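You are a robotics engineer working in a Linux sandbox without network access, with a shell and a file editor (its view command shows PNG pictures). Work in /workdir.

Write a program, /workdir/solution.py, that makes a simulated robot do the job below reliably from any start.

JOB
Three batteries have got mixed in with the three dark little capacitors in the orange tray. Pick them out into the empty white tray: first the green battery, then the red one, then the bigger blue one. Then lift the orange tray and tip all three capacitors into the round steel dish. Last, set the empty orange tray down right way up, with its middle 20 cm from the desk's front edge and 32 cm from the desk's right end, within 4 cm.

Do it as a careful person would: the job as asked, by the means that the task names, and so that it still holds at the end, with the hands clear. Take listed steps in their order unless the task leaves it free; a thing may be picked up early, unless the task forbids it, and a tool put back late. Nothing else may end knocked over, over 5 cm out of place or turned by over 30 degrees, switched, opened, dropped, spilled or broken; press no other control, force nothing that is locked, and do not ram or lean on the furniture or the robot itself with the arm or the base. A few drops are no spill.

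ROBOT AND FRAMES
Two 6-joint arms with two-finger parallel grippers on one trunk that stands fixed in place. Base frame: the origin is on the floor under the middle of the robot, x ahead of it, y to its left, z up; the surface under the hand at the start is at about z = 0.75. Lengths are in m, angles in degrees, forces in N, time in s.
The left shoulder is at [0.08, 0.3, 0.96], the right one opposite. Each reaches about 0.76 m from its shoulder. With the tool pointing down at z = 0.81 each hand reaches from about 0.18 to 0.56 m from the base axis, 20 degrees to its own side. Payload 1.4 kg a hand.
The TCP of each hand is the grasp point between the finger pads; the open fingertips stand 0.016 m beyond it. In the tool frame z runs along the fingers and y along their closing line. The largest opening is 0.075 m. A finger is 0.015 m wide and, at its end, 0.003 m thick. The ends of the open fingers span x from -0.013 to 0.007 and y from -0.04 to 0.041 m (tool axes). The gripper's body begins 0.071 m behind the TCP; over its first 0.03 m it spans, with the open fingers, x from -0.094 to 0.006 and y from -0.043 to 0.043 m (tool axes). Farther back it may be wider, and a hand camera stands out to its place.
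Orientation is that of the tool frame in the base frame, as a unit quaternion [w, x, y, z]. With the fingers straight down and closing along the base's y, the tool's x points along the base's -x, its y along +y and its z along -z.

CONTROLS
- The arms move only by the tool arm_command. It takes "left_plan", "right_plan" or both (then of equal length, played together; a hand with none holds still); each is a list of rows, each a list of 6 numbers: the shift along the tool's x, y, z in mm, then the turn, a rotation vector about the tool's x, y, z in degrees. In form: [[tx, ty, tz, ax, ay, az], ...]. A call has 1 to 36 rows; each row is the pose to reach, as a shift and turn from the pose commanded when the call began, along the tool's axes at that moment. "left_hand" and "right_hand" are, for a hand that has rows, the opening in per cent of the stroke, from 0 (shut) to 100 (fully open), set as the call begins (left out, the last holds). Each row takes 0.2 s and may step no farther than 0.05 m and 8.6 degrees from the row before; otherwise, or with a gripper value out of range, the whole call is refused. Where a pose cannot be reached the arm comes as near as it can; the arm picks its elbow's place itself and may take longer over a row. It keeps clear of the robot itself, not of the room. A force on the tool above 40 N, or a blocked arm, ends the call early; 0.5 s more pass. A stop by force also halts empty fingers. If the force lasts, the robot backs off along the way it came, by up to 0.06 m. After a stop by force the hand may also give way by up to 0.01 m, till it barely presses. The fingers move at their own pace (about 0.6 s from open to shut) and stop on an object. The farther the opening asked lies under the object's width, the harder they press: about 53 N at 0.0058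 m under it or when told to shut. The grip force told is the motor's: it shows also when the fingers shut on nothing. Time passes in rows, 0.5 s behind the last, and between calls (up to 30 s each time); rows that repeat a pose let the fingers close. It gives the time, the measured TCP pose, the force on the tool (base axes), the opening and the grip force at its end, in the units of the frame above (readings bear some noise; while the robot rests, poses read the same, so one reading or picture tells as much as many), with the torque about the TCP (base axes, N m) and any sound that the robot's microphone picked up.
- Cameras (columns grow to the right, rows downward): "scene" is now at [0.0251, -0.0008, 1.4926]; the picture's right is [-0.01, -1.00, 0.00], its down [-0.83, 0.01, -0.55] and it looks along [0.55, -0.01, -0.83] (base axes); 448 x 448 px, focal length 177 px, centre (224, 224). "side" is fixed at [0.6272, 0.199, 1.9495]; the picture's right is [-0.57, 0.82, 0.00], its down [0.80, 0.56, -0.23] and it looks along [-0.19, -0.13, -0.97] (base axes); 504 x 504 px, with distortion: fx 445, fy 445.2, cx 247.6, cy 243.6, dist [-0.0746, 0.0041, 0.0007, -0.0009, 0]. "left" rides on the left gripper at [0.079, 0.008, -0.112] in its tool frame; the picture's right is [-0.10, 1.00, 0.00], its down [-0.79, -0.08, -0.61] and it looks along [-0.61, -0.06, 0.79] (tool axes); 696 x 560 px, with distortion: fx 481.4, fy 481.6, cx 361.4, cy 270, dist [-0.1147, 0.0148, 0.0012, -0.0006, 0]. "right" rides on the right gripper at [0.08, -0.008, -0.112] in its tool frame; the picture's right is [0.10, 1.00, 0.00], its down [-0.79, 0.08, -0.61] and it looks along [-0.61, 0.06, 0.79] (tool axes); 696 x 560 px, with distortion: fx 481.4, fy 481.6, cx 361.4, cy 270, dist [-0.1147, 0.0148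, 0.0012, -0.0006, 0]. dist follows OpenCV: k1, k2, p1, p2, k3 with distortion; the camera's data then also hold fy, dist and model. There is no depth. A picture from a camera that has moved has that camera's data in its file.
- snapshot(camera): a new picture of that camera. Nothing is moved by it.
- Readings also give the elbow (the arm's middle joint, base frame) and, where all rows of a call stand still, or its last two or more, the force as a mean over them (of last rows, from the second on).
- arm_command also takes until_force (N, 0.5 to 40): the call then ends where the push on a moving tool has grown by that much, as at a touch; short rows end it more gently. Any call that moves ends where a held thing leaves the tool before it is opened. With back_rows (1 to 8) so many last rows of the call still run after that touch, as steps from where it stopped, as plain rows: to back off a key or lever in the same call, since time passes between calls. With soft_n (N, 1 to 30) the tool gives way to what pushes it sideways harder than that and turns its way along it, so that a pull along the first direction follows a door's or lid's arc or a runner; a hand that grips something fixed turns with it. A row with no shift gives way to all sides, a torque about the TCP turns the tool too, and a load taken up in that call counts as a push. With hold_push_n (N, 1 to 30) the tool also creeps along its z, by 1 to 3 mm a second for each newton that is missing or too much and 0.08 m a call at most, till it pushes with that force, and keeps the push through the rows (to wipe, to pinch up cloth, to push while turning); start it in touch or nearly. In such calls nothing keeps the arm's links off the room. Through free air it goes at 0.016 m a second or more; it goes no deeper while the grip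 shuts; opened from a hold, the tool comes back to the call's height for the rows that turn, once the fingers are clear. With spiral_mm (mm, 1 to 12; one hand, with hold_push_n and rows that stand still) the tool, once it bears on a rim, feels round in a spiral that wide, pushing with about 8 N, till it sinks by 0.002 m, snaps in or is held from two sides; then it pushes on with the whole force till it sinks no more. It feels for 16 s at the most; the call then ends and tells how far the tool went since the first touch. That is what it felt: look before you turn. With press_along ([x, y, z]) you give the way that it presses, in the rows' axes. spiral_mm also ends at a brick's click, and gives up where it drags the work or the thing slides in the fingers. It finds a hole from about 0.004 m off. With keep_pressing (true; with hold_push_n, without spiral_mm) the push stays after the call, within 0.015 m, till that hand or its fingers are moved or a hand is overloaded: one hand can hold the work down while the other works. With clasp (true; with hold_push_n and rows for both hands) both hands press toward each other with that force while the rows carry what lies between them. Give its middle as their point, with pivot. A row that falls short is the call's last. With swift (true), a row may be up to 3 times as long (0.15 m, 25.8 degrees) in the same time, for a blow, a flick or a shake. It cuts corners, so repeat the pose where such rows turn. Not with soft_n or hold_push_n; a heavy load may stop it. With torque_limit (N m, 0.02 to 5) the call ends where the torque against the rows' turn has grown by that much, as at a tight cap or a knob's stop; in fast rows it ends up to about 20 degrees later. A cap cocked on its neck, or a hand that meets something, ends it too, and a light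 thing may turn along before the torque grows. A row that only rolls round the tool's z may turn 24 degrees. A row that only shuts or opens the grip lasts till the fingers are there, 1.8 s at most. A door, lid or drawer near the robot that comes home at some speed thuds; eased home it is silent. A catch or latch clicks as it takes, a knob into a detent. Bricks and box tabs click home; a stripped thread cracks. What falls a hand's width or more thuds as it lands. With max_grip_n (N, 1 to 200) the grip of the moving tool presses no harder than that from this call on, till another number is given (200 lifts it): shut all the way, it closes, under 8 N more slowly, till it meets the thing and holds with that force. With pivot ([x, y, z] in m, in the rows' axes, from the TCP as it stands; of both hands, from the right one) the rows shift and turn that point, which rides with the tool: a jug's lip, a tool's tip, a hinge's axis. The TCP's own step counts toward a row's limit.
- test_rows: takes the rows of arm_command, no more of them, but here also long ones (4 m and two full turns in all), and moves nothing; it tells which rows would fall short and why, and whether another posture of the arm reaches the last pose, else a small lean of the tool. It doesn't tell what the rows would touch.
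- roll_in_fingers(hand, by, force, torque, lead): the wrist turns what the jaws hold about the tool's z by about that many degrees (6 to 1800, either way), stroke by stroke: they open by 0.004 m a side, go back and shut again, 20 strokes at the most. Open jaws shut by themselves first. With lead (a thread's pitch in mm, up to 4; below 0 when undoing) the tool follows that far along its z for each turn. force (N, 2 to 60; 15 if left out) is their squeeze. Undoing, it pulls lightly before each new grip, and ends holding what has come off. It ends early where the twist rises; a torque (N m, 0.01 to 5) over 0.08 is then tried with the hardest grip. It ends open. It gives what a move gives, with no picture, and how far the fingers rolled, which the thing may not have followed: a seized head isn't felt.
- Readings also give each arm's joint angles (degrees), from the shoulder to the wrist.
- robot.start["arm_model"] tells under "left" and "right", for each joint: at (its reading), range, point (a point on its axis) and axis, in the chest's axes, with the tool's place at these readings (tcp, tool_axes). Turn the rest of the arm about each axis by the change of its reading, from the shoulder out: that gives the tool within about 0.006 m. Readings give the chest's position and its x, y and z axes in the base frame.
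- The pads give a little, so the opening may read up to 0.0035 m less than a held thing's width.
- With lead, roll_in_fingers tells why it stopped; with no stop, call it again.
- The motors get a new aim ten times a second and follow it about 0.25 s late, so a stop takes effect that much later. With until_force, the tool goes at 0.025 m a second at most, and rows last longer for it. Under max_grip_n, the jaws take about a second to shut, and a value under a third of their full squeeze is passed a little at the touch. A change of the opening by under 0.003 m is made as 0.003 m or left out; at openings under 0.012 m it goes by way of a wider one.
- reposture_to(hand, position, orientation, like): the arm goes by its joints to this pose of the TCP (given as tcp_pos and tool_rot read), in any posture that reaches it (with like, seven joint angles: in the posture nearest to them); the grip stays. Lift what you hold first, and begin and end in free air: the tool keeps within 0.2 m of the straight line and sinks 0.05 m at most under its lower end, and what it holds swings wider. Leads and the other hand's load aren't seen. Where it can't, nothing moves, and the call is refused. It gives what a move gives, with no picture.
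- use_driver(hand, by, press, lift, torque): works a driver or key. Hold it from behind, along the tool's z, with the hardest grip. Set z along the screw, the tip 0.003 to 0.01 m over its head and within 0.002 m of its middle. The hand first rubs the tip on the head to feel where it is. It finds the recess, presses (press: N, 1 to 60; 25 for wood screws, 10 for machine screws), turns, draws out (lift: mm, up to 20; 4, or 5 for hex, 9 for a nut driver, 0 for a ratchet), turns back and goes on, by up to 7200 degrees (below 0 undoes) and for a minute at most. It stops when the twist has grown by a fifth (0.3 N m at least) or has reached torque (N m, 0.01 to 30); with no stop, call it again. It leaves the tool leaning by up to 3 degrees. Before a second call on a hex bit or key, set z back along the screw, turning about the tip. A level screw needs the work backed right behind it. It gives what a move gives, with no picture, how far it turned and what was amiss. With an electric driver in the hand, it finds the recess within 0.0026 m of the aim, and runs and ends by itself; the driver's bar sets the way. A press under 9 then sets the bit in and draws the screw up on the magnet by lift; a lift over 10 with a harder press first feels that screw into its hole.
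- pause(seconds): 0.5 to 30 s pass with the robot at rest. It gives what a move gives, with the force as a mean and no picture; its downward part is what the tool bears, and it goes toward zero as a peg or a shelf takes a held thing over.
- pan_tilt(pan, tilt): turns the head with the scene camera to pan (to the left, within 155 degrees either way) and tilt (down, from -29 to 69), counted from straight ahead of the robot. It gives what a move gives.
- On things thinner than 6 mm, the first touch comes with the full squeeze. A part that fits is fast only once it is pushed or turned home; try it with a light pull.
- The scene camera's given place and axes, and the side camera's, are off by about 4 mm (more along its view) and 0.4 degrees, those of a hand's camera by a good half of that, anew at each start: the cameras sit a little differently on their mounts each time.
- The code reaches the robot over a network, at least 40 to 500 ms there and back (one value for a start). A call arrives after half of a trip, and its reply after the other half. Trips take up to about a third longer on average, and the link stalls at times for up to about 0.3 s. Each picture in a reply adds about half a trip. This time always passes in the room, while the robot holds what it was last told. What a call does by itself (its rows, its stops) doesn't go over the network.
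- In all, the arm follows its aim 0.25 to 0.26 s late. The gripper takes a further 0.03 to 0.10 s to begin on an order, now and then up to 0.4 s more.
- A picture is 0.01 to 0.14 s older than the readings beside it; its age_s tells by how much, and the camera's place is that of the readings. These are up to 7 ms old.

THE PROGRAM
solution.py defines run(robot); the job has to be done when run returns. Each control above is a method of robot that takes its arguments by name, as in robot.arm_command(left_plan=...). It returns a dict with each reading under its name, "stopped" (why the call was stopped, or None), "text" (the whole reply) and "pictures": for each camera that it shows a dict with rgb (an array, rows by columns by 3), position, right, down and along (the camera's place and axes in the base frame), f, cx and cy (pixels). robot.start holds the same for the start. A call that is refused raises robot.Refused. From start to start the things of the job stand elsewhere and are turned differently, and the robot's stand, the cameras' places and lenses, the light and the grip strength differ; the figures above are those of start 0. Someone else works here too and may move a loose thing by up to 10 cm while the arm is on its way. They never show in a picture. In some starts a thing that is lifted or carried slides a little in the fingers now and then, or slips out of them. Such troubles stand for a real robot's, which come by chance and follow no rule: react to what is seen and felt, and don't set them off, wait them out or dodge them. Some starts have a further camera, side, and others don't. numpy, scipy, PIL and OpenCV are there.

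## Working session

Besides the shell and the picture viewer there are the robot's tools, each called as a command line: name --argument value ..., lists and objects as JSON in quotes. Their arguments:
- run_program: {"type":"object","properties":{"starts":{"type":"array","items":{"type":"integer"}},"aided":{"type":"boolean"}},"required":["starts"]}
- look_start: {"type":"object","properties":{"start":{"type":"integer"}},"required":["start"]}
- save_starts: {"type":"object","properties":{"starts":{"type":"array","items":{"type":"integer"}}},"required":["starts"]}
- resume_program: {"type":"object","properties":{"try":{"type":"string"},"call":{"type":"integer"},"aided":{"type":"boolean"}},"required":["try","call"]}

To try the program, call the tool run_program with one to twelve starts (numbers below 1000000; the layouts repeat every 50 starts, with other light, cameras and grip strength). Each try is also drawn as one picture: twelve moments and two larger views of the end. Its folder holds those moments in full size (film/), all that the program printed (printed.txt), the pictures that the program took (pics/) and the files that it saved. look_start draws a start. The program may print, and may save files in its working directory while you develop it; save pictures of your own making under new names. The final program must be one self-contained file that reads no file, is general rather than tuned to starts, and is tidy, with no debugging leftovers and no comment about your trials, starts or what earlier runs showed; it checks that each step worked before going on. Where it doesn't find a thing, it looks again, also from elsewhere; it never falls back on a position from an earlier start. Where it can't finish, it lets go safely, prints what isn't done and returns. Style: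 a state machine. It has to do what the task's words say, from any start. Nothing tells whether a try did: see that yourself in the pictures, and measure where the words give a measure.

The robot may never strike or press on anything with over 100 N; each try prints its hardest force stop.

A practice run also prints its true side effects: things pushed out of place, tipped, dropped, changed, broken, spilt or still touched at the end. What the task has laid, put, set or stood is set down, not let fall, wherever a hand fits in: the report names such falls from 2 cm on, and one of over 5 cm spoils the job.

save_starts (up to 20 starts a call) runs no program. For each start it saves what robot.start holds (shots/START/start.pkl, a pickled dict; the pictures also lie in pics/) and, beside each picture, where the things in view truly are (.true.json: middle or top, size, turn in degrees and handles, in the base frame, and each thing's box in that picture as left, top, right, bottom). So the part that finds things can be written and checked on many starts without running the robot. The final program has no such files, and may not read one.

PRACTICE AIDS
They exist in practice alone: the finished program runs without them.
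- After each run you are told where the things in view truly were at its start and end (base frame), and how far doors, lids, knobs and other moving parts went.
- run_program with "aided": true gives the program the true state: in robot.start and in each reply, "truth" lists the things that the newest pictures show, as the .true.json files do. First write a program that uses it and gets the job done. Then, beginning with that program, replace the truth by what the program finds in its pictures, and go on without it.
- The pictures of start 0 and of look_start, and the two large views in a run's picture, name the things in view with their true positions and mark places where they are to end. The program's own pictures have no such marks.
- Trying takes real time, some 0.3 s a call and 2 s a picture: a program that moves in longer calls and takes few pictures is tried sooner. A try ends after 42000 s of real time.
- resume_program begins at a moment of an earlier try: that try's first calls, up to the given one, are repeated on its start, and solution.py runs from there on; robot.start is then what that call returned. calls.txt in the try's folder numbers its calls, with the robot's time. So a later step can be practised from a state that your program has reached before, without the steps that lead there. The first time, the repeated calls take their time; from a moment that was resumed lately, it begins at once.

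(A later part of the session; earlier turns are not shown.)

```bash
cd /workdir; cat src/p7*
```

```text
# ---------------------------------------------------------------- the job

class Job:
    """The state machine. Each state does one step, checks it and returns the next state, or raises Trouble."""
    HEAD_POSES = ((-20, 60), (20, 60), (0, 48), (0, 57))
    MOST_POURS, MOST_SEARCHES = 4, 10

    def __init__(self, robot):
        self.robot = robot
        self.left, self.right = Arm(robot, "left"), Arm(robot, "right")
        self.arm = self.left
        self.tone = find_wood_tone(robot.start["pictures"]["scene"])
        self.room = None
        self.specks = []                   # small things that the head camera saw on the desk
        self.lying = {}                    # where each part was last seen
        self.contents = np.empty((0, 3))   # points on what was last seen in the orange tray
        self.lips = pouring_lips([])       # where that can be tipped out
        self.waiting = set(BATTERIES)      # the parts that are not known to be in their tray
        self.part = None                   # the one of them whose turn it is
        self.load = None                   # what the hand holds,
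        self.hold = None                   # the tool's pose in the frame of that,
        self.taken_at = None               # and the tool's pose when it was taken
        self.pours = self.searches = 0
        self.just_poured = self.emptied = self.leftovers = self.desk_searched = self.put_away = False
        self.may_lean = False              # whether the orange tray may rest on something, as after a fall

    # ------------------------------------------------------------ looking

    def head_view(self):
        return View(self.robot.snapshot(camera="scene")["pictures"]["scene"], self.tone)

    def sight(self, view, vessel):
        """Notes where a hand's picture shows a vessel. Tells whether it shows that surely."""
        arm, places = self.arm, self.room.places
        sighting = find_vessel(view, vessel, places[vessel], arm.errors)
        if vessel is ORANGE and self.may_lean:
            sighting = find_leaning_tray(view, places[ORANGE], arm.errors) or sighting
        dbg_sight(self, vessel, sighting)  #D
        if sighting is None:
            return False
        half_turn = abs(wrap(yaw_of(sighting.level) - yaw_of(places[vessel]))) > 90
        places[vessel] = sighting.level @ pose(rotation=turn((0, 0, 180 * half_turn)))
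        if sighting.doubt > 0.005:
            return False
        if sighting.score > 0.85:
            arm.errors = sighting.errors
        if vessel is ORANGE and self.load is None:
            self.contents = tray_contents(view, sighting)
        return True

    def inspect(self, vessel, yaw=None, lean=15):
        """Looks at a vessel with the hand's camera, again from elsewhere till it is seen well."""
        for distance, slope in ((1.0, lean), (1.5, lean), (1.0, lean), (1.3, 15 - lean)):
            view = self.arm.look_at(self.room, self.room.places[vessel][:3, 3], yaw, slope, distance,
                                    None if self.load else Arm.STROKE)
            if self.sight(view, vessel):
                return view
        self.may_lean |= vessel is ORANGE
        raise Trouble(f"the {vessel.name} is not found")

    def note_parts(self, view):
        """Notes where a hand's picture shows parts, and which of them are in their tray. Gives those it shows."""
        seen = []
        for part in {*BATTERIES, self.part} - {self.load}:
            frame = find_part(view, part, self.arm.drift, self.room, astray=part is self.part)
            if frame is not None:
                seen.append(part)
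                self.lying[part] = frame
                at_home = self.room.holder_of(frame[:3, 3]) is part.home
                self.waiting = self.waiting - {part} if at_home else self.waiting | {part}
        dbg_parts(self, seen)  #D
        return seen

    def views_of(self, places, **options):
        """Hand pictures of those places of the desk that the hand can get near."""
        for place in places:
            try:
                yield self.arm.look_at(self.room, place, **options)
            except Trouble as trouble:
                print("A place on the desk is passed over:", trouble)

    def views_for_battery(self):
        """Pictures of all the places where the battery may lie, the likeliest first."""
        yield self.inspect(ORANGE)
        if self.part in self.lying and self.room.holder_of(self.lying[self.part][:3, 3]) is None:
            yield from self.views_of([self.lying[self.part][:3, 3]])
        yield from self.views_of(self.specks)
        yield self.inspect(WHITE)
        for yaw in (-70, 50):
            yield from self.views_of([frame[:3, 3] for frame in self.room.places.values()],
                                     yaw=yaw, lean=-10, distance=1.4)

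    def views_from_either_side(self, places):
        for place in places:
            self.use(self.arm_near(place))
            yield from self.views_of([place])

    def views_for_capacitor(self):
        """Pictures of where one was last seen, of the desk round the dish, and of the specks that are on it now."""
        if CAPACITOR in self.lying:
            yield from self.views_from_either_side([self.lying.pop(CAPACITOR)[:3, 3]])
        if self.just_poured:
            for view in self.views_of([self.room.places[DISH][:3, 3]], lean=-20, distance=1.3):
                self.sight(view, DISH)
                yield view
            self.just_poured = False
        self.survey()
        yield from self.views_from_either_side(self.specks)

    def obstacles(self):
        """Points that the fingers and the part whose turn it is have to keep off."""
        contents = self.contents
        if self.load is None:
            along, across, _ = abs(apply(inv(self.lying[self.part]), contents)).T
            contents = contents[(along > self.part.length / 2 + 0.01) | (across > self.part.diameter / 2 + 0.004)]
        others = [apply(frame, part.outline) for part, frame in self.lying.items() if part is not self.part]
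        return np.vstack([self.room.walls(), contents, *others])

    # ------------------------------------------------------------ moving

    def arm_near(self, place):
        return self.left if place[1] > -0.05 else self.right

    def use(self, arm):
        if arm is not self.arm:
            self.arm.park(self.room)
        self.arm = arm

    def hover(self, plan, look, height, **options):
        """Goes over a planned tool pose, looks and plans again until the pose stays as it is. Gives that pose."""
        target = plan()
        for _ in range(4):
            self.arm.travel(self.room, shifted(target, z=height), **options)
            seen = look(self.arm.look())
            before, target = target, plan()
            if seen and same_pose(before, target, 0.016, 20):
                return target
        raise Trouble("the place for the hand does not stay put")

    def let_go(self, target):
        """Sets the load down with the tool at a pose below it, opens and rises."""
        self.arm.touch_down(target)
        self.load = None
        self.arm.set_fingers(self.arm.opening + RELEASE)
        self.arm.rise(0.05)

    def holds(self, thing):
        return Arm.SHUT < self.arm.opening < 0.005 if thing is ORANGE else thing.fits(self.arm.opening)

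    def check_held_tray(self):
        """Measures how the tray sits in the fingers now."""
        hold = find_held_tray(self.arm.look(), self.hold)
        if hold is None:
            raise Trouble("the orange tray is not seen in the hand")
        self.hold = hold

    @property
    def to_pour(self):
        return not (self.emptied or self.may_lean or self.part is CAPACITOR)

    @property
    def purpose(self):
        if self.part is CAPACITOR:
            spilt = self.lying[CAPACITOR]
            return Purpose(SHIFTING.grips, partial(plan_fetch, self.arm_near(spilt[:3, 3]).linkage, spilt), 0.7)
        if self.to_pour:
            return Purpose(POURING_GRIPS, partial(plan_pour, self.lips), 0.7)
        return PUTTING_AWAY if self.emptied else SHIFTING

    # ------------------------------------------------------------ states

    def survey(self):
        """With the arms out of the way, the head finds the desk, the trays and the dish."""
        dbg("SURVEY")  #D
        for arm in (self.left, self.right):
            arm.park(self.room)
        for head_pose in (None, *self.HEAD_POSES):
            if head_pose:
                self.robot.pan_tilt(pan=head_pose[0], tilt=head_pose[1])
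            view = self.head_view()
            if self.room is None and (desk := find_desk(view)) is not None:
                self.room = Room(view, desk)
            if self.room and self.room.update(view):
                break
        if self.room is None or len(self.room.places) < 3:
            self.room = self.room if self.taken_at is not None else None
            raise Trouble("the desk, the trays and the dish are not all found")
        self.specks = self.room.specks(view)[:6]
        dbg("room", self.room.goal[:2, 3] * 1e3, [p[:2, 3] * 1e3 for p in self.room.places.values()], "specks", np.array(self.specks) * 1e3)  #D
        return self.choose_step

    def choose_step(self):
        self.part = next((part for part in BATTERIES if part in self.waiting), None)
        if self.part:
            return self.locate_battery
        if self.may_lean:
            return self.check_leaning
        if self.pours and not self.desk_searched and self.searches < self.MOST_SEARCHES:
            return self.search_desk
        return self.check_goal if self.put_away and self.emptied else self.take_tray

    def locate_battery(self):
        dbg("LOCATE", self.part.name)  #D
        self.use(self.left)
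        for view in self.views_for_battery():
            if self.part in self.note_parts(view):
                return self.pick_part if self.part in self.waiting else self.choose_step
        raise Trouble(f"the {self.part.name} is not found")

    def pick_part(self):
        arm, room, part = self.arm, self.room, self.part
        dbg("PICK", part.name)  #D

        def pinch():
            return plan_pinch(part, self.lying[part], self.obstacles())

        def plan():
            tools, leans, over_home = pinch_choices(arm.linkage, room, part, self.lying[part], pinch()[0])
            return arm.easiest(room, tools, abs(leans - 20) / 60 + 0.6 * np.clip(1 - over_home, 0, 3))

        def look(view):
            holder = room.holder_of(self.lying[part][:3, 3])
            for vessel in (holder,) if holder else (ORANGE, WHITE):
                self.sight(view, vessel)
            if part not in self.note_parts(view):
                raise Trouble(f"the {part.name} is no longer there")
            return True

        grip = self.hover(plan, look, 0.03, wanted=0.02, opening=0.04)
        _, opening, spare = pinch()
        dbg("   pinch", np.array(pinch()[0]) * 1e3, round(opening * 1e3, 1), round(spare * 1e3, 1))  #D
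        height = arm.touch_down(grip, np.clip(spare / 2, 0.0008, 0.004), opening)
        if height < 0.005 and room.holder_of(grip[:3, 3]):
            arm.come_free()
        arm.set_fingers(0)
        if not self.holds(part):
            raise Trouble(f"the fingers missed the {part.name}")
        frame = self.lying.pop(part)
        frame = frame @ pose(rotation=turn((0, 0, 180 * (frame[:3, 1] @ grip[:3, 1] < 0))))
        self.load, self.hold, self.taken_at = part, inv(frame) @ grip, grip
        self.hold[1, 3] = 0.0
        arm.rise(0.048)
        if part in BATTERIES and not shows_in_hand(arm.look(), part, self.hold):
            self.let_go(grip)
            raise Trouble(f"the {part.name} is not seen in the hand")
        return self.place_part

    def place_part(self):
        arm, room, part = self.arm, self.room, self.part
        dbg("PLACE", part.name)  #D

        def plan():
            return arm.easiest(room, *slot_choices(room, part, self.hold, self.obstacles()))

        def look(view):
            seen = self.sight(view, part.home)
            self.note_parts(view if seen else self.inspect(part.home))
            return seen

        self.let_go(self.hover(plan, look, 0.042, wanted=0.022))
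        if part is CAPACITOR:
            self.waiting.remove(part)
            self.emptied = False
            self.sight(arm.look(), ORANGE)
        elif part not in self.note_parts(arm.look()):
            self.note_parts(self.inspect(WHITE))
        return self.choose_step

    def choose_grip(self, arms):
        """An arm and its grip for what is to be done with the tray; failing that, for shifting the tray."""
        for purpose in (self.purpose, SHIFTING):
            best = (0.0, None, None)
            for arm in arms:
                worth, grip = purpose.best_grip(arm.linkage, self.room, self.contents)
                dbg("   grip", arm.side, round(worth, 2), grip is not None and (grip[:3, 3] * 1e3, grip[:3, 2] * 10))  #D
                if worth > best[0]:
                    best = (worth, arm, grip)
                if worth > 0.5:
                    break
            if best[1]:
                return best[1:]
        raise Trouble("no hand can take the orange tray")

    def take_tray(self):
        room = self.room
        dbg("TAKE TRAY")  #D
        self.use(self.choose_grip((self.right, self.left) if self.emptied else (self.left, self.right))[0])
        arm, pouring = self.arm, self.to_pour
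        if pouring:
            self.inspect(DISH)
        self.inspect(ORANGE)
        self.lips = pouring_lips(apply(inv(room.places[ORANGE]), self.contents))
        dbg("   span", len(self.contents) and np.percentile(apply(inv(room.places[ORANGE]), self.contents)[:, 1], (0, 2, 98, 100)) * 1e3)  #D
        grip, place = self.choose_grip([arm])[1], room.places[ORANGE]

        def look(view):
            seen = self.sight(view, ORANGE)
            if not seen:
                self.inspect(ORANGE)
            if not same_pose(place, room.places[ORANGE], 0.04 if self.may_lean else 0.015, 10):
                raise Trouble("the orange tray has been moved")
            return seen

        target = self.hover(lambda: room.places[ORANGE] @ grip, look, 0.035, opening=0.026)
        if arm.touch_down(target) > 0.008:
            raise Trouble("the fingers do not get over the wall of the orange tray")
        arm.come_free()
        arm.set_fingers(TRAY_WALL + 0.0005)  # squares the tray up gently, so that its contents are not jolted
        arm.set_fingers(0)
        if not self.holds(ORANGE):
            raise Trouble("the fingers missed the wall of the orange tray")
        self.load, self.hold, self.taken_at = ORANGE, grip, target
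        self.put_away = self.may_lean = False
        del room.places[ORANGE]
        arm.rise(0.05)
        self.check_held_tray()
        return self.pour if pouring else self.set_tray_down

    def pour(self):
        arm, room = self.arm, self.room
        dbg("POUR")  #D
        view = self.head_view()
        room.note(view, DISH, room.places[DISH])
        bare = room.desk_in_dish(view)
        if bare > 0.2:
            raise Trouble("the steel dish is not where it was")
        worth, tools = plan_pour(self.lips, arm.linkage, room, self.hold)
        dbg("   pour", round(worth, 2), len(tools))  #D
        if not tools:
            return self.set_tray_down
        arm.travel(room, tools[0], tray_load(self.hold), step=0.015, sweep=4)
        if room.desk_in_dish(self.head_view()) > bare + 0.05:
            arm.travel(room, arm.linkage.raised(self.taken_at, 0.1), tray_load(self.hold), step=0.015, sweep=4)
            return self.pour
        self.pours, self.just_poured = self.pours + 1, True
        dbg_half(self)  #D
        arm.move(*tools[1:], step=0.01, sweep=2)
        arm.move(*[tools[-3], tools[-1]] * 2)
        dbg_pour(self)  #D
        arm.move(*[arm.linkage.raised(tool, 0.015) for tool in tools[::-1]])
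        self.emptied = True
        return self.set_tray_down

    def set_tray_down(self):
        """Sets the tray down where it is wanted next if the hand gets there, or else on the way."""
        arm, room, purpose = self.arm, self.room, self.purpose
        dbg("SET DOWN")  #D
        worth, spot = (-1.0, None) if self.to_pour else purpose.plan(arm.linkage, room, self.hold)
        at_goal = purpose is PUTTING_AWAY and worth > -0.5
        if worth <= -0.5:
            spot = purpose.stopover(arm.linkage, (self.left.linkage, self.right.linkage), room, self.hold)
        dbg("   spot", at_goal, spot[:2, 3] * 1e3, round(yaw_of(spot)))  #D
        arm.travel(room, shifted(spot @ self.hold, z=0.035), tray_load(self.hold), step=0.02, sweep=6)
        self.check_held_tray()
        self.let_go(spot @ self.hold)
        room.places[ORANGE], self.put_away = spot, at_goal
        self.desk_searched = False  # the tray may have hidden something where it stood before
        return self.check_tray

    def check_tray(self):
        """Looks down into the tray for capacitors."""
        dbg("CHECK TRAY")  #D
        self.inspect(ORANGE, bearing(self.arm.aim[:3, 1]) - 90, -20)
        area = len(np.unique((self.contents[:, :2] * 1000).round(), axis=0))
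        dbg("   contents", area)  #D
        self.leftovers = area > 15
        if self.leftovers and self.pours < self.MOST_POURS:
            self.emptied = False
        return self.choose_step

    def check_leaning(self):
        """Sees how the tray stands. If it leans on something, it is first moved to a free spot."""
        dbg("CHECK FALLEN")  #D
        self.inspect(ORANGE)
        self.may_lean = not is_level(self.room.places[ORANGE])
        return self.take_tray if self.may_lean else self.choose_step

    def search_desk(self):
        """Looks for capacitors that have missed the dish; they go back into the tray, to be tipped again."""
        dbg("SEARCH")  #D
        self.part, self.searches = CAPACITOR, self.searches + 1
        for view in self.views_for_capacitor():
            if CAPACITOR in self.note_parts(view):
                return self.reach_for_capacitor
        self.desk_searched = True
        return self.choose_step

    def reach_for_capacitor(self):
        """The arm on its side takes the spilt capacitor; if that arm cannot reach the tray, the tray is fetched."""
        frame = self.lying[CAPACITOR]
        arm = self.arm_near(frame[:3, 3])
        tools, _, over_home = pinch_choices(arm.linkage, self.room, CAPACITOR, frame, (0, 0, 0))
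        to_pick = ease(arm.linkage, self.room, tools)
        dbg("REACH", arm.side, to_pick.max().round(2), over_home.max().round(2))  #D
        if np.minimum(to_pick, over_home).max() > 0.2:
            self.use(arm)
            return self.pick_part
        self.desk_searched = to_pick.max() < 0.2
        return self.choose_step if self.desk_searched else self.take_tray

    def check_goal(self):
        self.survey()
        miss = (self.room.from_head[ORANGE] - self.room.goal)[:2, 3]
        print("off goal", miss * 1e3)  #D
        self.put_away = norm(miss) < 0.032
        return None if self.put_away else self.choose_step

    def recover(self):
        """Goes on with what is still in the hand, or else clears the hand and looks round afresh."""
        dbg("RECOVER")  #D
        if self.load and self.holds(self.load):
            return self.set_tray_down if self.load is ORANGE else self.place_part
        self.may_lean |= self.load is ORANGE
        self.load = None
        self.arm.set_fingers(self.arm.opening + RELEASE)
        self.arm.rise(0.05)
        return self.survey

    def give_up(self):
        """Puts back what is in the hand and clears the hand away."""
        if self.load and self.holds(self.load):
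            load = tray_load(self.hold) if self.load is ORANGE else TIP_BALLS
            self.arm.travel(self.room, shifted(self.taken_at, z=0.035), load)
            self.let_go(self.taken_at)
        else:
            self.recover()
        self.arm.park(self.room)

    def not_done(self):
        steps = [f"putting the {part.name} in the {part.home.name}" for part in (*BATTERIES, CAPACITOR)
                 if part in self.waiting]
        steps += ["tipping the capacitors into the dish"] * (self.leftovers or not self.emptied)
        return steps + ["setting the orange tray down at its place"] * (not self.put_away)


MOST_STEPS, MOST_TROUBLES = 120, 12


def run(robot):
    job = Job(robot)
    failures = (Trouble, robot.Refused, ValueError, LookupError, cv2.error)
    state, troubles = job.survey, 0
    for _ in range(MOST_STEPS):
        try:
            state = state()
        except failures as trouble:
            print("Trouble:", trouble)
            dbg("TROUBLE", repr(trouble), "" if isinstance(trouble, Trouble) else __import__("traceback").format_exc())  #D
            state, troubles = job.recover, troubles + 1
        if state is None or troubles == MOST_TROUBLES:
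            break
    if state is not None:
        try:
            job.give_up()
        except failures as trouble:
            print("Trouble while giving up:", trouble)
    print("Not done: " + "; ".join(job.not_done()) if job.not_done() else "The job is done.")
```

```bash
cd /workdir; cat src/p5*; cat src/p6*
```

```text
# ---------------------------------------------------------------- planning with a small part

FINGER_REACH, FINGER_THICKNESS = 0.015, 0.004  # of the piece of a finger that is low enough to meet things
RELEASE = 0.012  # the fingers open by this much to let go


def plan_pinch(part, frame, obstacles):
    """Where the fingers have most room beside a lying part: the point between them, their opening, what is spare."""
    local = apply(inv(frame), obstacles)
    choices = []
    for along in np.array((0, 0.15, -0.15, 0.3, -0.3)) * part.length:
        beside = local[abs(local[:, 0] - along) < FINGER_REACH, 1]
        gaps = np.array([np.min(side * beside[side * beside > 0], initial=1.0) for side in (1, -1)]) - part.diameter / 2
        spare = np.clip((gaps - FINGER_THICKNESS) / 2, -0.002, 0.008)
        choices.append((spare.min() - 0.15 * abs(along), along, *spare))
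    _, along, left, right = max(choices)
    return (along, (left - right) / 2, 0), part.diameter + left + right, min(left, right)


def over_tray(frame, lean):
    return grip_pose(frame[:3, 3] + (0, 0, 0.045), 0, lean)


def pinch_choices(linkage, room, part, frame, point):
    """Tool poses that pinch a lying part at a point, their leans, and how comfortable each lean is over its tray."""
    yaws, leans = np.array(list(itertools.product((0, 180), range(0, 51, 5)))).T
    tools = np.array([frame @ grip_pose(point, yaw, lean) for yaw, lean in zip(yaws, leans)])
    return tools, leans, ease(linkage, room, np.array([over_tray(room.places[part.home], lean) for lean in leans]))


def slot_choices(room, part, hold, obstacles):
    """Tool poses that lay the held part in its tray, and their costs: free room counts most, then a tidy row."""
    fingers = rectangle(FINGER_REACH, (part.diameter + RELEASE) / 2 + FINGER_THICKNESS) + (hold[0, 3], 0, 0)
    footprint = np.vstack([part.outline, fingers])
    choices = np.array(list(itertools.product(np.arange(-3, 4) * 0.01, np.arange(-4, 5) * 0.011, range(-90, 91, 15))))
    middle = room.places[part.home][:3, 3] + (0, 0, TRAY_FLOOR)
    slots = np.array([pose(middle + (x, y, 0), turn((0, 0, yaw))) for x, y, yaw in choices])
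    free = cKDTree(obstacles[:, :2]).query(balls_at(slots, footprint)[..., :2])[0].min(-1)
    in_row = (-0.01, {GREEN: 0.033, BLUE: -0.033}.get(part, 0.0))
    costs = norm(choices[:, :2] - in_row, axis=1) * 8 + abs(choices[:, 2]) / 150 - np.minimum(free, 0.008) * 250
    return slots @ hold, costs


# ---------------------------------------------------------------- planning with the tray

TRAY_BALLS = np.array([(x, y, z, 0.0) for z in (0, ORANGE.height)
                       for x in np.linspace(-1, 1, 5) * ORANGE.half_x for y in np.linspace(-1, 1, 7) * ORANGE.half_y
                       if abs(x) == ORANGE.half_x or abs(y) == ORANGE.half_y])
POUR_ANGLES = np.array((46, 58, 70, 80, 90, 100, 108, 115, 120, 125))
LIP_HEIGHTS = np.array((34, 26, 19, 14, 11, 11, 11, 13, 15, 17)) / 1000  # over the dish's rim
SPARE_ANGLES = 2  # so many of the last ones need not be reached
POUR_YAWS = np.arange(0, 360, 7.5)


def wall_grips(leans, offsets):
    """Poses in the tray's frame in which the fingers pinch one of its walls, clear of the corners."""
    grips = []
    for lean, offset, yaw, side in itertools.product(leans, offsets, (0, 90, 180, 270), (1, -1)):
        along, across = (ORANGE.half_x, ORANGE.half_y)[::1 if yaw % 180 == 0 else -1]
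        if offset + 0.018 + 0.016 * np.tan(np.radians(32 - lean)) < along and -offset + 0.028 < along:
            point = heading(yaw) * offset + heading(yaw + 90) * side * (across - TRAY_WALL / 2)
            grips.append(grip_pose((*point[:2], TRAY_FLOOR), yaw, lean))
    return np.array(grips)


def tray_load(hold):
    """Balls in the tool frame that cover the held tray."""
    return np.c_[apply(inv(hold), TRAY_BALLS[:, :3]), TRAY_BALLS[:, 3]]


def ease_to_take(linkage, room, tools):
    """How comfortable it is to be at tool poses with open fingers, and to go straight up from them."""
    fingers = 0.8 + room_for(room, tools, TIP_BALLS, desk=False) / 0.012
    return np.min([ease(linkage, room, tools), fingers, linkage.margin(shifted(tools, z=0.05)) / 12], axis=0)


@dataclass
class Lip:
    """A place on the tray's rim, x outward, to tip things over; its merit, and which of the angles comes first."""
    frame: np.ndarray
    merit: float
    first: int

    def tipped_trays(self, dish):
        """Tray poses by angle and yaw that hold the lip level over the middle of the dish."""
        trays = np.array([pose((-0.008, 0, DISH.height + height), turn((0, angle, 0))) @ inv(self.frame)
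                          for angle, height in zip(POUR_ANGLES, LIP_HEIGHTS)])
        return np.array([on_desk(*dish[:2, 3], yaw) for yaw in POUR_YAWS])[None] @ trays[self.first:, None]


def pouring_lips(contents):
    """The lips for contents given in the tray's frame. Over a long wall they roll out side by side and low, but
    they must lie close enough together for the dish. At a short wall they pile up and so fall farther."""
    low, high = np.percentile(contents[:, 1], (2, 98)) if len(contents) else (0.0, 0.0)
    long_walls = [Lip(pose((side * ORANGE.half_x, (low + high) / 2, ORANGE.height), turn((0, 0, yaw))), 1.0, 0)
                  for side, yaw in ((1, 0), (-1, 180))]
    short_walls = [Lip(pose((0, side * ORANGE.half_y, ORANGE.height), turn((0, 0, 90 * side))), 0.5, 2)
                   for side in (1, -1)]
    return long_walls + short_walls if high - low < 0.12 else short_walls


def easiest_tipping(linkage, room, hold, trays):
    """The easiest way through the tipped trays: the comfort and the tray's pose at each angle."""
    tools = trays @ hold
    comfort = np.minimum(ease(linkage, room, tools), room_for(room, trays, TRAY_BALLS, ignore=(DISH,)) / 0.015)
    cost = np.exp(-3 * np.clip(comfort, -3, 1.5))
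    cost[-SPARE_ANGLES:] = np.minimum(cost[-SPARE_ANGLES:], 0.8) / 4
    joints = linkage.joints(tools)
    swerve = abs(wrap(POUR_YAWS[:, None] - POUR_YAWS))
    links = [cost[row][:, None] + (abs(joints[row][:, None] - joints[row - 1]).max(-1) / 50) ** 4
             + swerve * 0.003 + 1e6 * (swerve > 16) for row in range(1, len(cost))]
    columns = cheapest_chain(cost[0], links)[1]
    rows = np.arange(len(cost))
    return comfort[rows, columns], trays[rows, columns]


def plan_pour(lips, linkage, room, hold):
    """How well the tray, held so, can be tipped into the dish over one of the lips, and the tool's poses for it."""
    best = (-1.0, [])
    for lip in lips:
        trays = lip.tipped_trays(room.places[DISH])
        if best[0] >= 0.8 * lip.merit or linkage.margin(trays[:-SPARE_ANGLES] @ hold).max(1).min() < 2:
            continue
        comfort, trays = easiest_tipping(linkage, room, hold, trays)
        least = comfort[:-SPARE_ANGLES].min()
        worth = min(least, 0.8) * lip.merit
        if least > 0.15 and worth > best[0]:
            best = (worth, list(trays[:np.cumprod(comfort > 0.15).sum()] @ hold))
    return best


def spot_comfort(room, spots):
    """How well the tray can stand at level poses."""
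    rims = balls_at(spots, TRAY_BALLS[:len(TRAY_BALLS) // 2])
    from_edge = apply(inv(room.desk), rims)[..., 0].min(-1)
    return np.minimum(room.clearance(rims, desk=False).min(-1), from_edge) / 0.02


def plan_put_away(linkage, room, hold):
    """How well the tray, held so, can be put at its goal, and its pose there."""
    nudges = [(0, 0)] + [heading(yaw)[:2] * reach for reach in (0.008, 0.015, 0.022) for yaw in range(0, 360, 45)]
    choices = np.array([(*nudge, yaw) for nudge in nudges for yaw in range(0, 360, 15)])
    spots = np.array([room.goal @ pose((x, y, 0), turn((0, 0, yaw))) for x, y, yaw in choices])
    comfort = np.minimum(ease_to_take(linkage, room, spots @ hold), spot_comfort(room, spots))
    worth = np.minimum(comfort, 1) - norm(choices[:, :2], axis=1) * 20 - abs(wrap(choices[:, 2], 180)) / 300
    worth[comfort < 0.2] = -1
    return worth.max(), spots[worth.argmax()]


def free_spots(linkage, room, hold):
    """Level poses at which the tray, held so, can be set down, and the comfort of each."""
    spots = np.array([room.desk @ pose((depth, along, 0)) for depth in np.arange(0.07, 0.27, 0.02)
                      for along in np.arange(0.2, 1.0, 0.02)])
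    spots = spots[room.clearance(spots[:, :3, 3], desk=False) > ORANGE.half_x + 0.01]
    turns = np.array([pose(rotation=turn((0, 0, yaw))) for yaw in range(0, 360, 15)])
    spots = (spots[:, None] @ turns).reshape(-1, 4, 4)
    spots = spots[linkage.margin(spots @ hold) > 3]
    comfort = np.minimum(ease_to_take(linkage, room, spots @ hold), spot_comfort(room, spots))
    return spots[comfort > 0.2], comfort[comfort > 0.2]


def plan_fetch(filler, spilt, linkage, room, hold):
    """How well the tray, held so, can be put within the filler's reach and clear of a spilt part, and where."""
    spots, comfort = free_spots(linkage, room.sparing(spilt), hold)
    if not len(spots):
        return -1.0, None
    worth = np.minimum(comfort, ease(filler, room, np.array([over_tray(spot, 30) for spot in spots])))
    return worth.max(), spots[worth.argmax()]


@dataclass
class Purpose:
    """What the tray is taken for: the grips to choose from, what judges them, and the worth that is good enough."""
    grips: np.ndarray
    plan: object
    enough: float

    def best_grip(self, linkage, room, contents):
        """The worth of the first good grip on the standing tray, or else of the best, and that grip."""
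        tools, around = room.places[ORANGE] @ self.grips, room.without(ORANGE)
        comforts = ease_to_take(linkage, around, tools)
        tips = tools[:, :3, 3] + 0.012 * tools[:, :3, 2]
        awkward = tips[:, 2] > DESK_Z + 0.04  # at the raised end of a leaning tray
        if len(contents):
            awkward |= cKDTree(contents[:, :2]).query(tips[:, :2])[0] < 0.02
        comforts[awkward] = np.minimum(comforts[awkward], 0.2)
        best = (-1.0, None)
        for grip, comfort in zip(self.grips, comforts):
            if comfort > max(best[0], 0.15):
                worth = min(comfort, self.plan(linkage, around, grip)[0])
                if worth > best[0]:
                    best = (worth, grip)
                if worth > self.enough:
                    break
        return best

    def stopover(self, giver, takers, room, hold):
        """Where an arm can set the tray down so that it can be taken again for this purpose."""
        spots, comfort = free_spots(giver, room, hold)
        if not len(spots):
            raise Trouble("there is no room to set the tray down")
        onward = np.full(len(spots), -1.0)
        for taker, grip in itertools.product(takers, self.grips):
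            tools = spots @ grip
            near = taker.margin(tools) > 3
            if near.any():
                worth = np.minimum(ease_to_take(taker, room, tools[near]), 2 * self.plan(taker, room, grip)[0] + 0.3)
                onward[near] = np.maximum(onward[near], worth)
        worth = np.minimum(np.minimum(comfort, onward), 1.8) + 0.05 * np.minimum(comfort, 2)
        return spots[(worth - 0.2 * norm(spots[:, :2, 3] - room.goal[:2, 3], axis=1)).argmax()]


POURING_GRIPS = wall_grips((40, 45, 35, -30, -20), (0.0, -0.025, 0.015))
PUTTING_AWAY = Purpose(wall_grips((20, 35, 0, -20), (0.0, -0.025, 0.025)), plan_put_away, 0.95)
SHIFTING = Purpose(PUTTING_AWAY.grips, lambda *_: (1.0, None), 0.95)


# ---------------------------------------------------------------- driving an arm

class Arm:
    """Moves one arm. aim is the pose last commanded; the soft joints leave the tool a little off it."""
    STROKE, SHUT, MOST_ROWS = 0.075, 0.0006, 36

    def __init__(self, robot, side):
        self.robot, self.side, self.reply = robot, side, robot.start
        self.linkage = Linkage(robot.start, side)
        self.aim = self.tool
        self.errors = np.zeros(3)  # the hand's tilt and height errors in the last good sighting
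        self.tone = find_wood_tone(robot.start["pictures"][side])
        self.contrast, self.mount = 0.15, np.zeros(3)
        self.calibrate(robot.start["pictures"][side])
        outward = 1 if side == "left" else -1
        self.rest = hand_pose((0.22, 0.46 * outward, 0.94), 40 * outward, 0)

    @property
    def tool(self):
        w, x, y, z = self.reply[self.side + "_tool_rot"]
        return pose(self.reply[self.side + "_tcp_pos"], Rotation.from_quat((x, y, z, w)).as_matrix())

    @property
    def opening(self):
        return self.reply[self.side + "_grip_width"]

    @property
    def lag(self):
        """How far the tool is above its aim."""
        return self.tool[2, 3] - self.aim[2, 3]

    @property
    def drift(self):
        return drift_about(self.tool[:3, 3], *self.errors)

    def calibrate(self, picture):
        """Keeps the camera's mounting error from the picture that shows the open fingertips best."""
        if self.opening > 0.07:
            contrast, mount = find_mount(View(picture, self.tone, self.tool, self.opening), self.opening)
            if contrast > self.contrast:
                self.contrast, self.mount = contrast, mount

    def look(self):
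        picture = self.robot.snapshot(camera=self.side)["pictures"][self.side]
        self.calibrate(picture)
        return View(picture, self.tone, self.tool, self.opening, self.mount)

    def command(self, poses, opening=None):
        """One call, with a pose to each row."""
        steps = [inv(self.aim) @ tool for tool in poses]
        order = {self.side + "_plan": [np.r_[1000 * step[:3, 3], turn_vector(step)].tolist() for step in steps]}
        if opening is not None:
            order[self.side + "_hand"] = float(np.clip(100 * opening / self.STROKE, 0, 100))
        stay_apart = opening is None and self.opening > self.SHUT
        self.reply = self.robot.arm_command(**order)
        self.aim = poses[-1]
        dbg_move(self, len(poses))  #D
        if self.reply["stopped"] or "out of reach" in self.reply["text"]:
            self.aim = self.tool  # the next rows count from where the tool has got to
        if self.reply["stopped"]:
            kind = Trouble if "left the tool" in self.reply["stopped"] else Bump
            raise kind(f"the {self.side} arm was {self.reply['stopped']}")
        if stay_apart and self.opening < self.SHUT:
            raise Trouble(f"the {self.side} hand has lost what it held")

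    def follow(self, poses, opening=None):
        """Goes through poses, and back the way it came if something holds it back."""
        for first in range(0, len(poses), self.MOST_ROWS):
            start, part = self.aim, poses[first:first + self.MOST_ROWS]
            self.command(part, opening)
            if norm((self.tool - self.aim)[:2, 3]) > 0.03 or not same_pose(self.aim, self.tool, 0.05, 15):
                self.command([*part[-2::-1], start])
                raise Bump(f"the {self.side} arm was held back")

    def move(self, *targets, step=0.03, sweep=6.5, opening=None):
        """Goes straight from target to target and comes to rest."""
        self.follow(paced([self.aim, *targets], step, sweep) + [targets[-1]], opening)

    def set_fingers(self, opening):
        self.follow([self.aim] * 4, opening)

    def rise(self, height):
        self.move(self.linkage.raised(self.aim, height), step=0.015)

    def corrected(self, target, height):
        """The aim, at a height over a target, that puts the tool over it if the arm goes on trailing as it does."""
        aside = (target + self.aim - self.tool)[:2, 3]
        return pose((*aside, target[2, 3] + height), self.aim[:3, :3] @ self.tool[:3, :3].T @ target[:3, :3])

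    def touch_down(self, target, tolerance=0.004, opening=None):
        """Comes straight down on a level pose, bears on it lightly and eases off. Tells how far above it is."""
        target = self.drift @ target
        self.move(shifted(target, z=max(self.aim[2, 3] - target[2, 3], 0.02)), shifted(target, z=0.015),
                  step=0.008, opening=opening)
        for _ in range(6):
            if norm((self.tool - target)[:2, 3]) < tolerance:
                break
            self.move(self.corrected(target, 0.015))
        trailing = np.clip(self.lag, 0.005, 0.009)
        aim = self.corrected(target, -trailing)
        for depth in (0.005, 0.010, 0.015):
            self.move(shifted(aim, z=-depth), step=0.006)
            if self.lag > trailing + 0.003:
                break
        height = self.tool[2, 3] - target[2, 3]
        dbg("   miss", (self.tool - target)[:3, 3] * 1e3)  #D
        self.follow([shifted(self.aim, z=self.lag + 0.002)] * 2)
        return height

    def come_free(self):
        """Lifts the fingertips just off what they stand on, so that they do not drag it as they shut."""
        height = self.tool[2, 3] + 0.001
        while self.tool[2, 3] < height and self.lag > -0.02:
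            self.follow([shifted(self.aim, z=0.002)] * 2)

    def travel(self, room, target, load=TIP_BALLS, wanted=0.045, **options):
        """Goes to a level pose clear of everything; load is balls that cover what is at the fingers."""
        rise, balls = self.errors[2], np.vstack([HAND_BALLS, load])
        route = plan_route(self.linkage, room, shifted(self.aim, z=-rise), target, balls, wanted)
        if route is None:
            raise Trouble(f"the {self.side} arm finds no clear way")
        try:
            self.move(*shifted(route, z=rise), **options)
        except Bump:
            room.to_tower -= 0.015
            raise

    def park(self, room):
        if room is None:
            self.move(self.rest)
        elif not same_pose(self.aim, self.rest, 0.03, 5):
            self.travel(room, self.rest, step=0.04)

    def easiest(self, room, tools, costs):
        """The most comfortable of some tool poses, each less its cost and the turn that it takes to get there."""
        tools = np.array(tools)
        comfort = ease(self.linkage, room, tools)
        if comfort.max() < 0.1:
            raise Trouble(f"the {self.side} arm cannot get there")
        turns = np.degrees(Rotation.from_matrix(self.aim[:3, :3].T @ tools[:, :3, :3]).magnitude())
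        return tools[np.where(comfort < 0.1, -np.inf, np.minimum(comfort, 1) - costs - turns / 500).argmax()]

    def look_at(self, room, place, yaw=None, lean=15, distance=1.0, opening=STROKE):
        """Takes a picture with a place of the desk just beyond the fingers."""
        yaw = bearing(place - self.linkage.foot) / 2 if yaw is None else yaw
        choices = np.array(list(itertools.product(np.arange(-90, 91, 15), range(-30, 41, 10))))
        tools = [hand_pose(place, yaw + swerve, slope) @ pose(np.array((0.035 - slope / 3000, 0, -0.13)) * distance)
                 for swerve, slope in choices]
        costs = abs(choices[:, 0]) / 200 + abs(choices[:, 1] - lean) / 60
        self.travel(room, self.easiest(room, tools, costs), opening=opening)
        return self.look()
```

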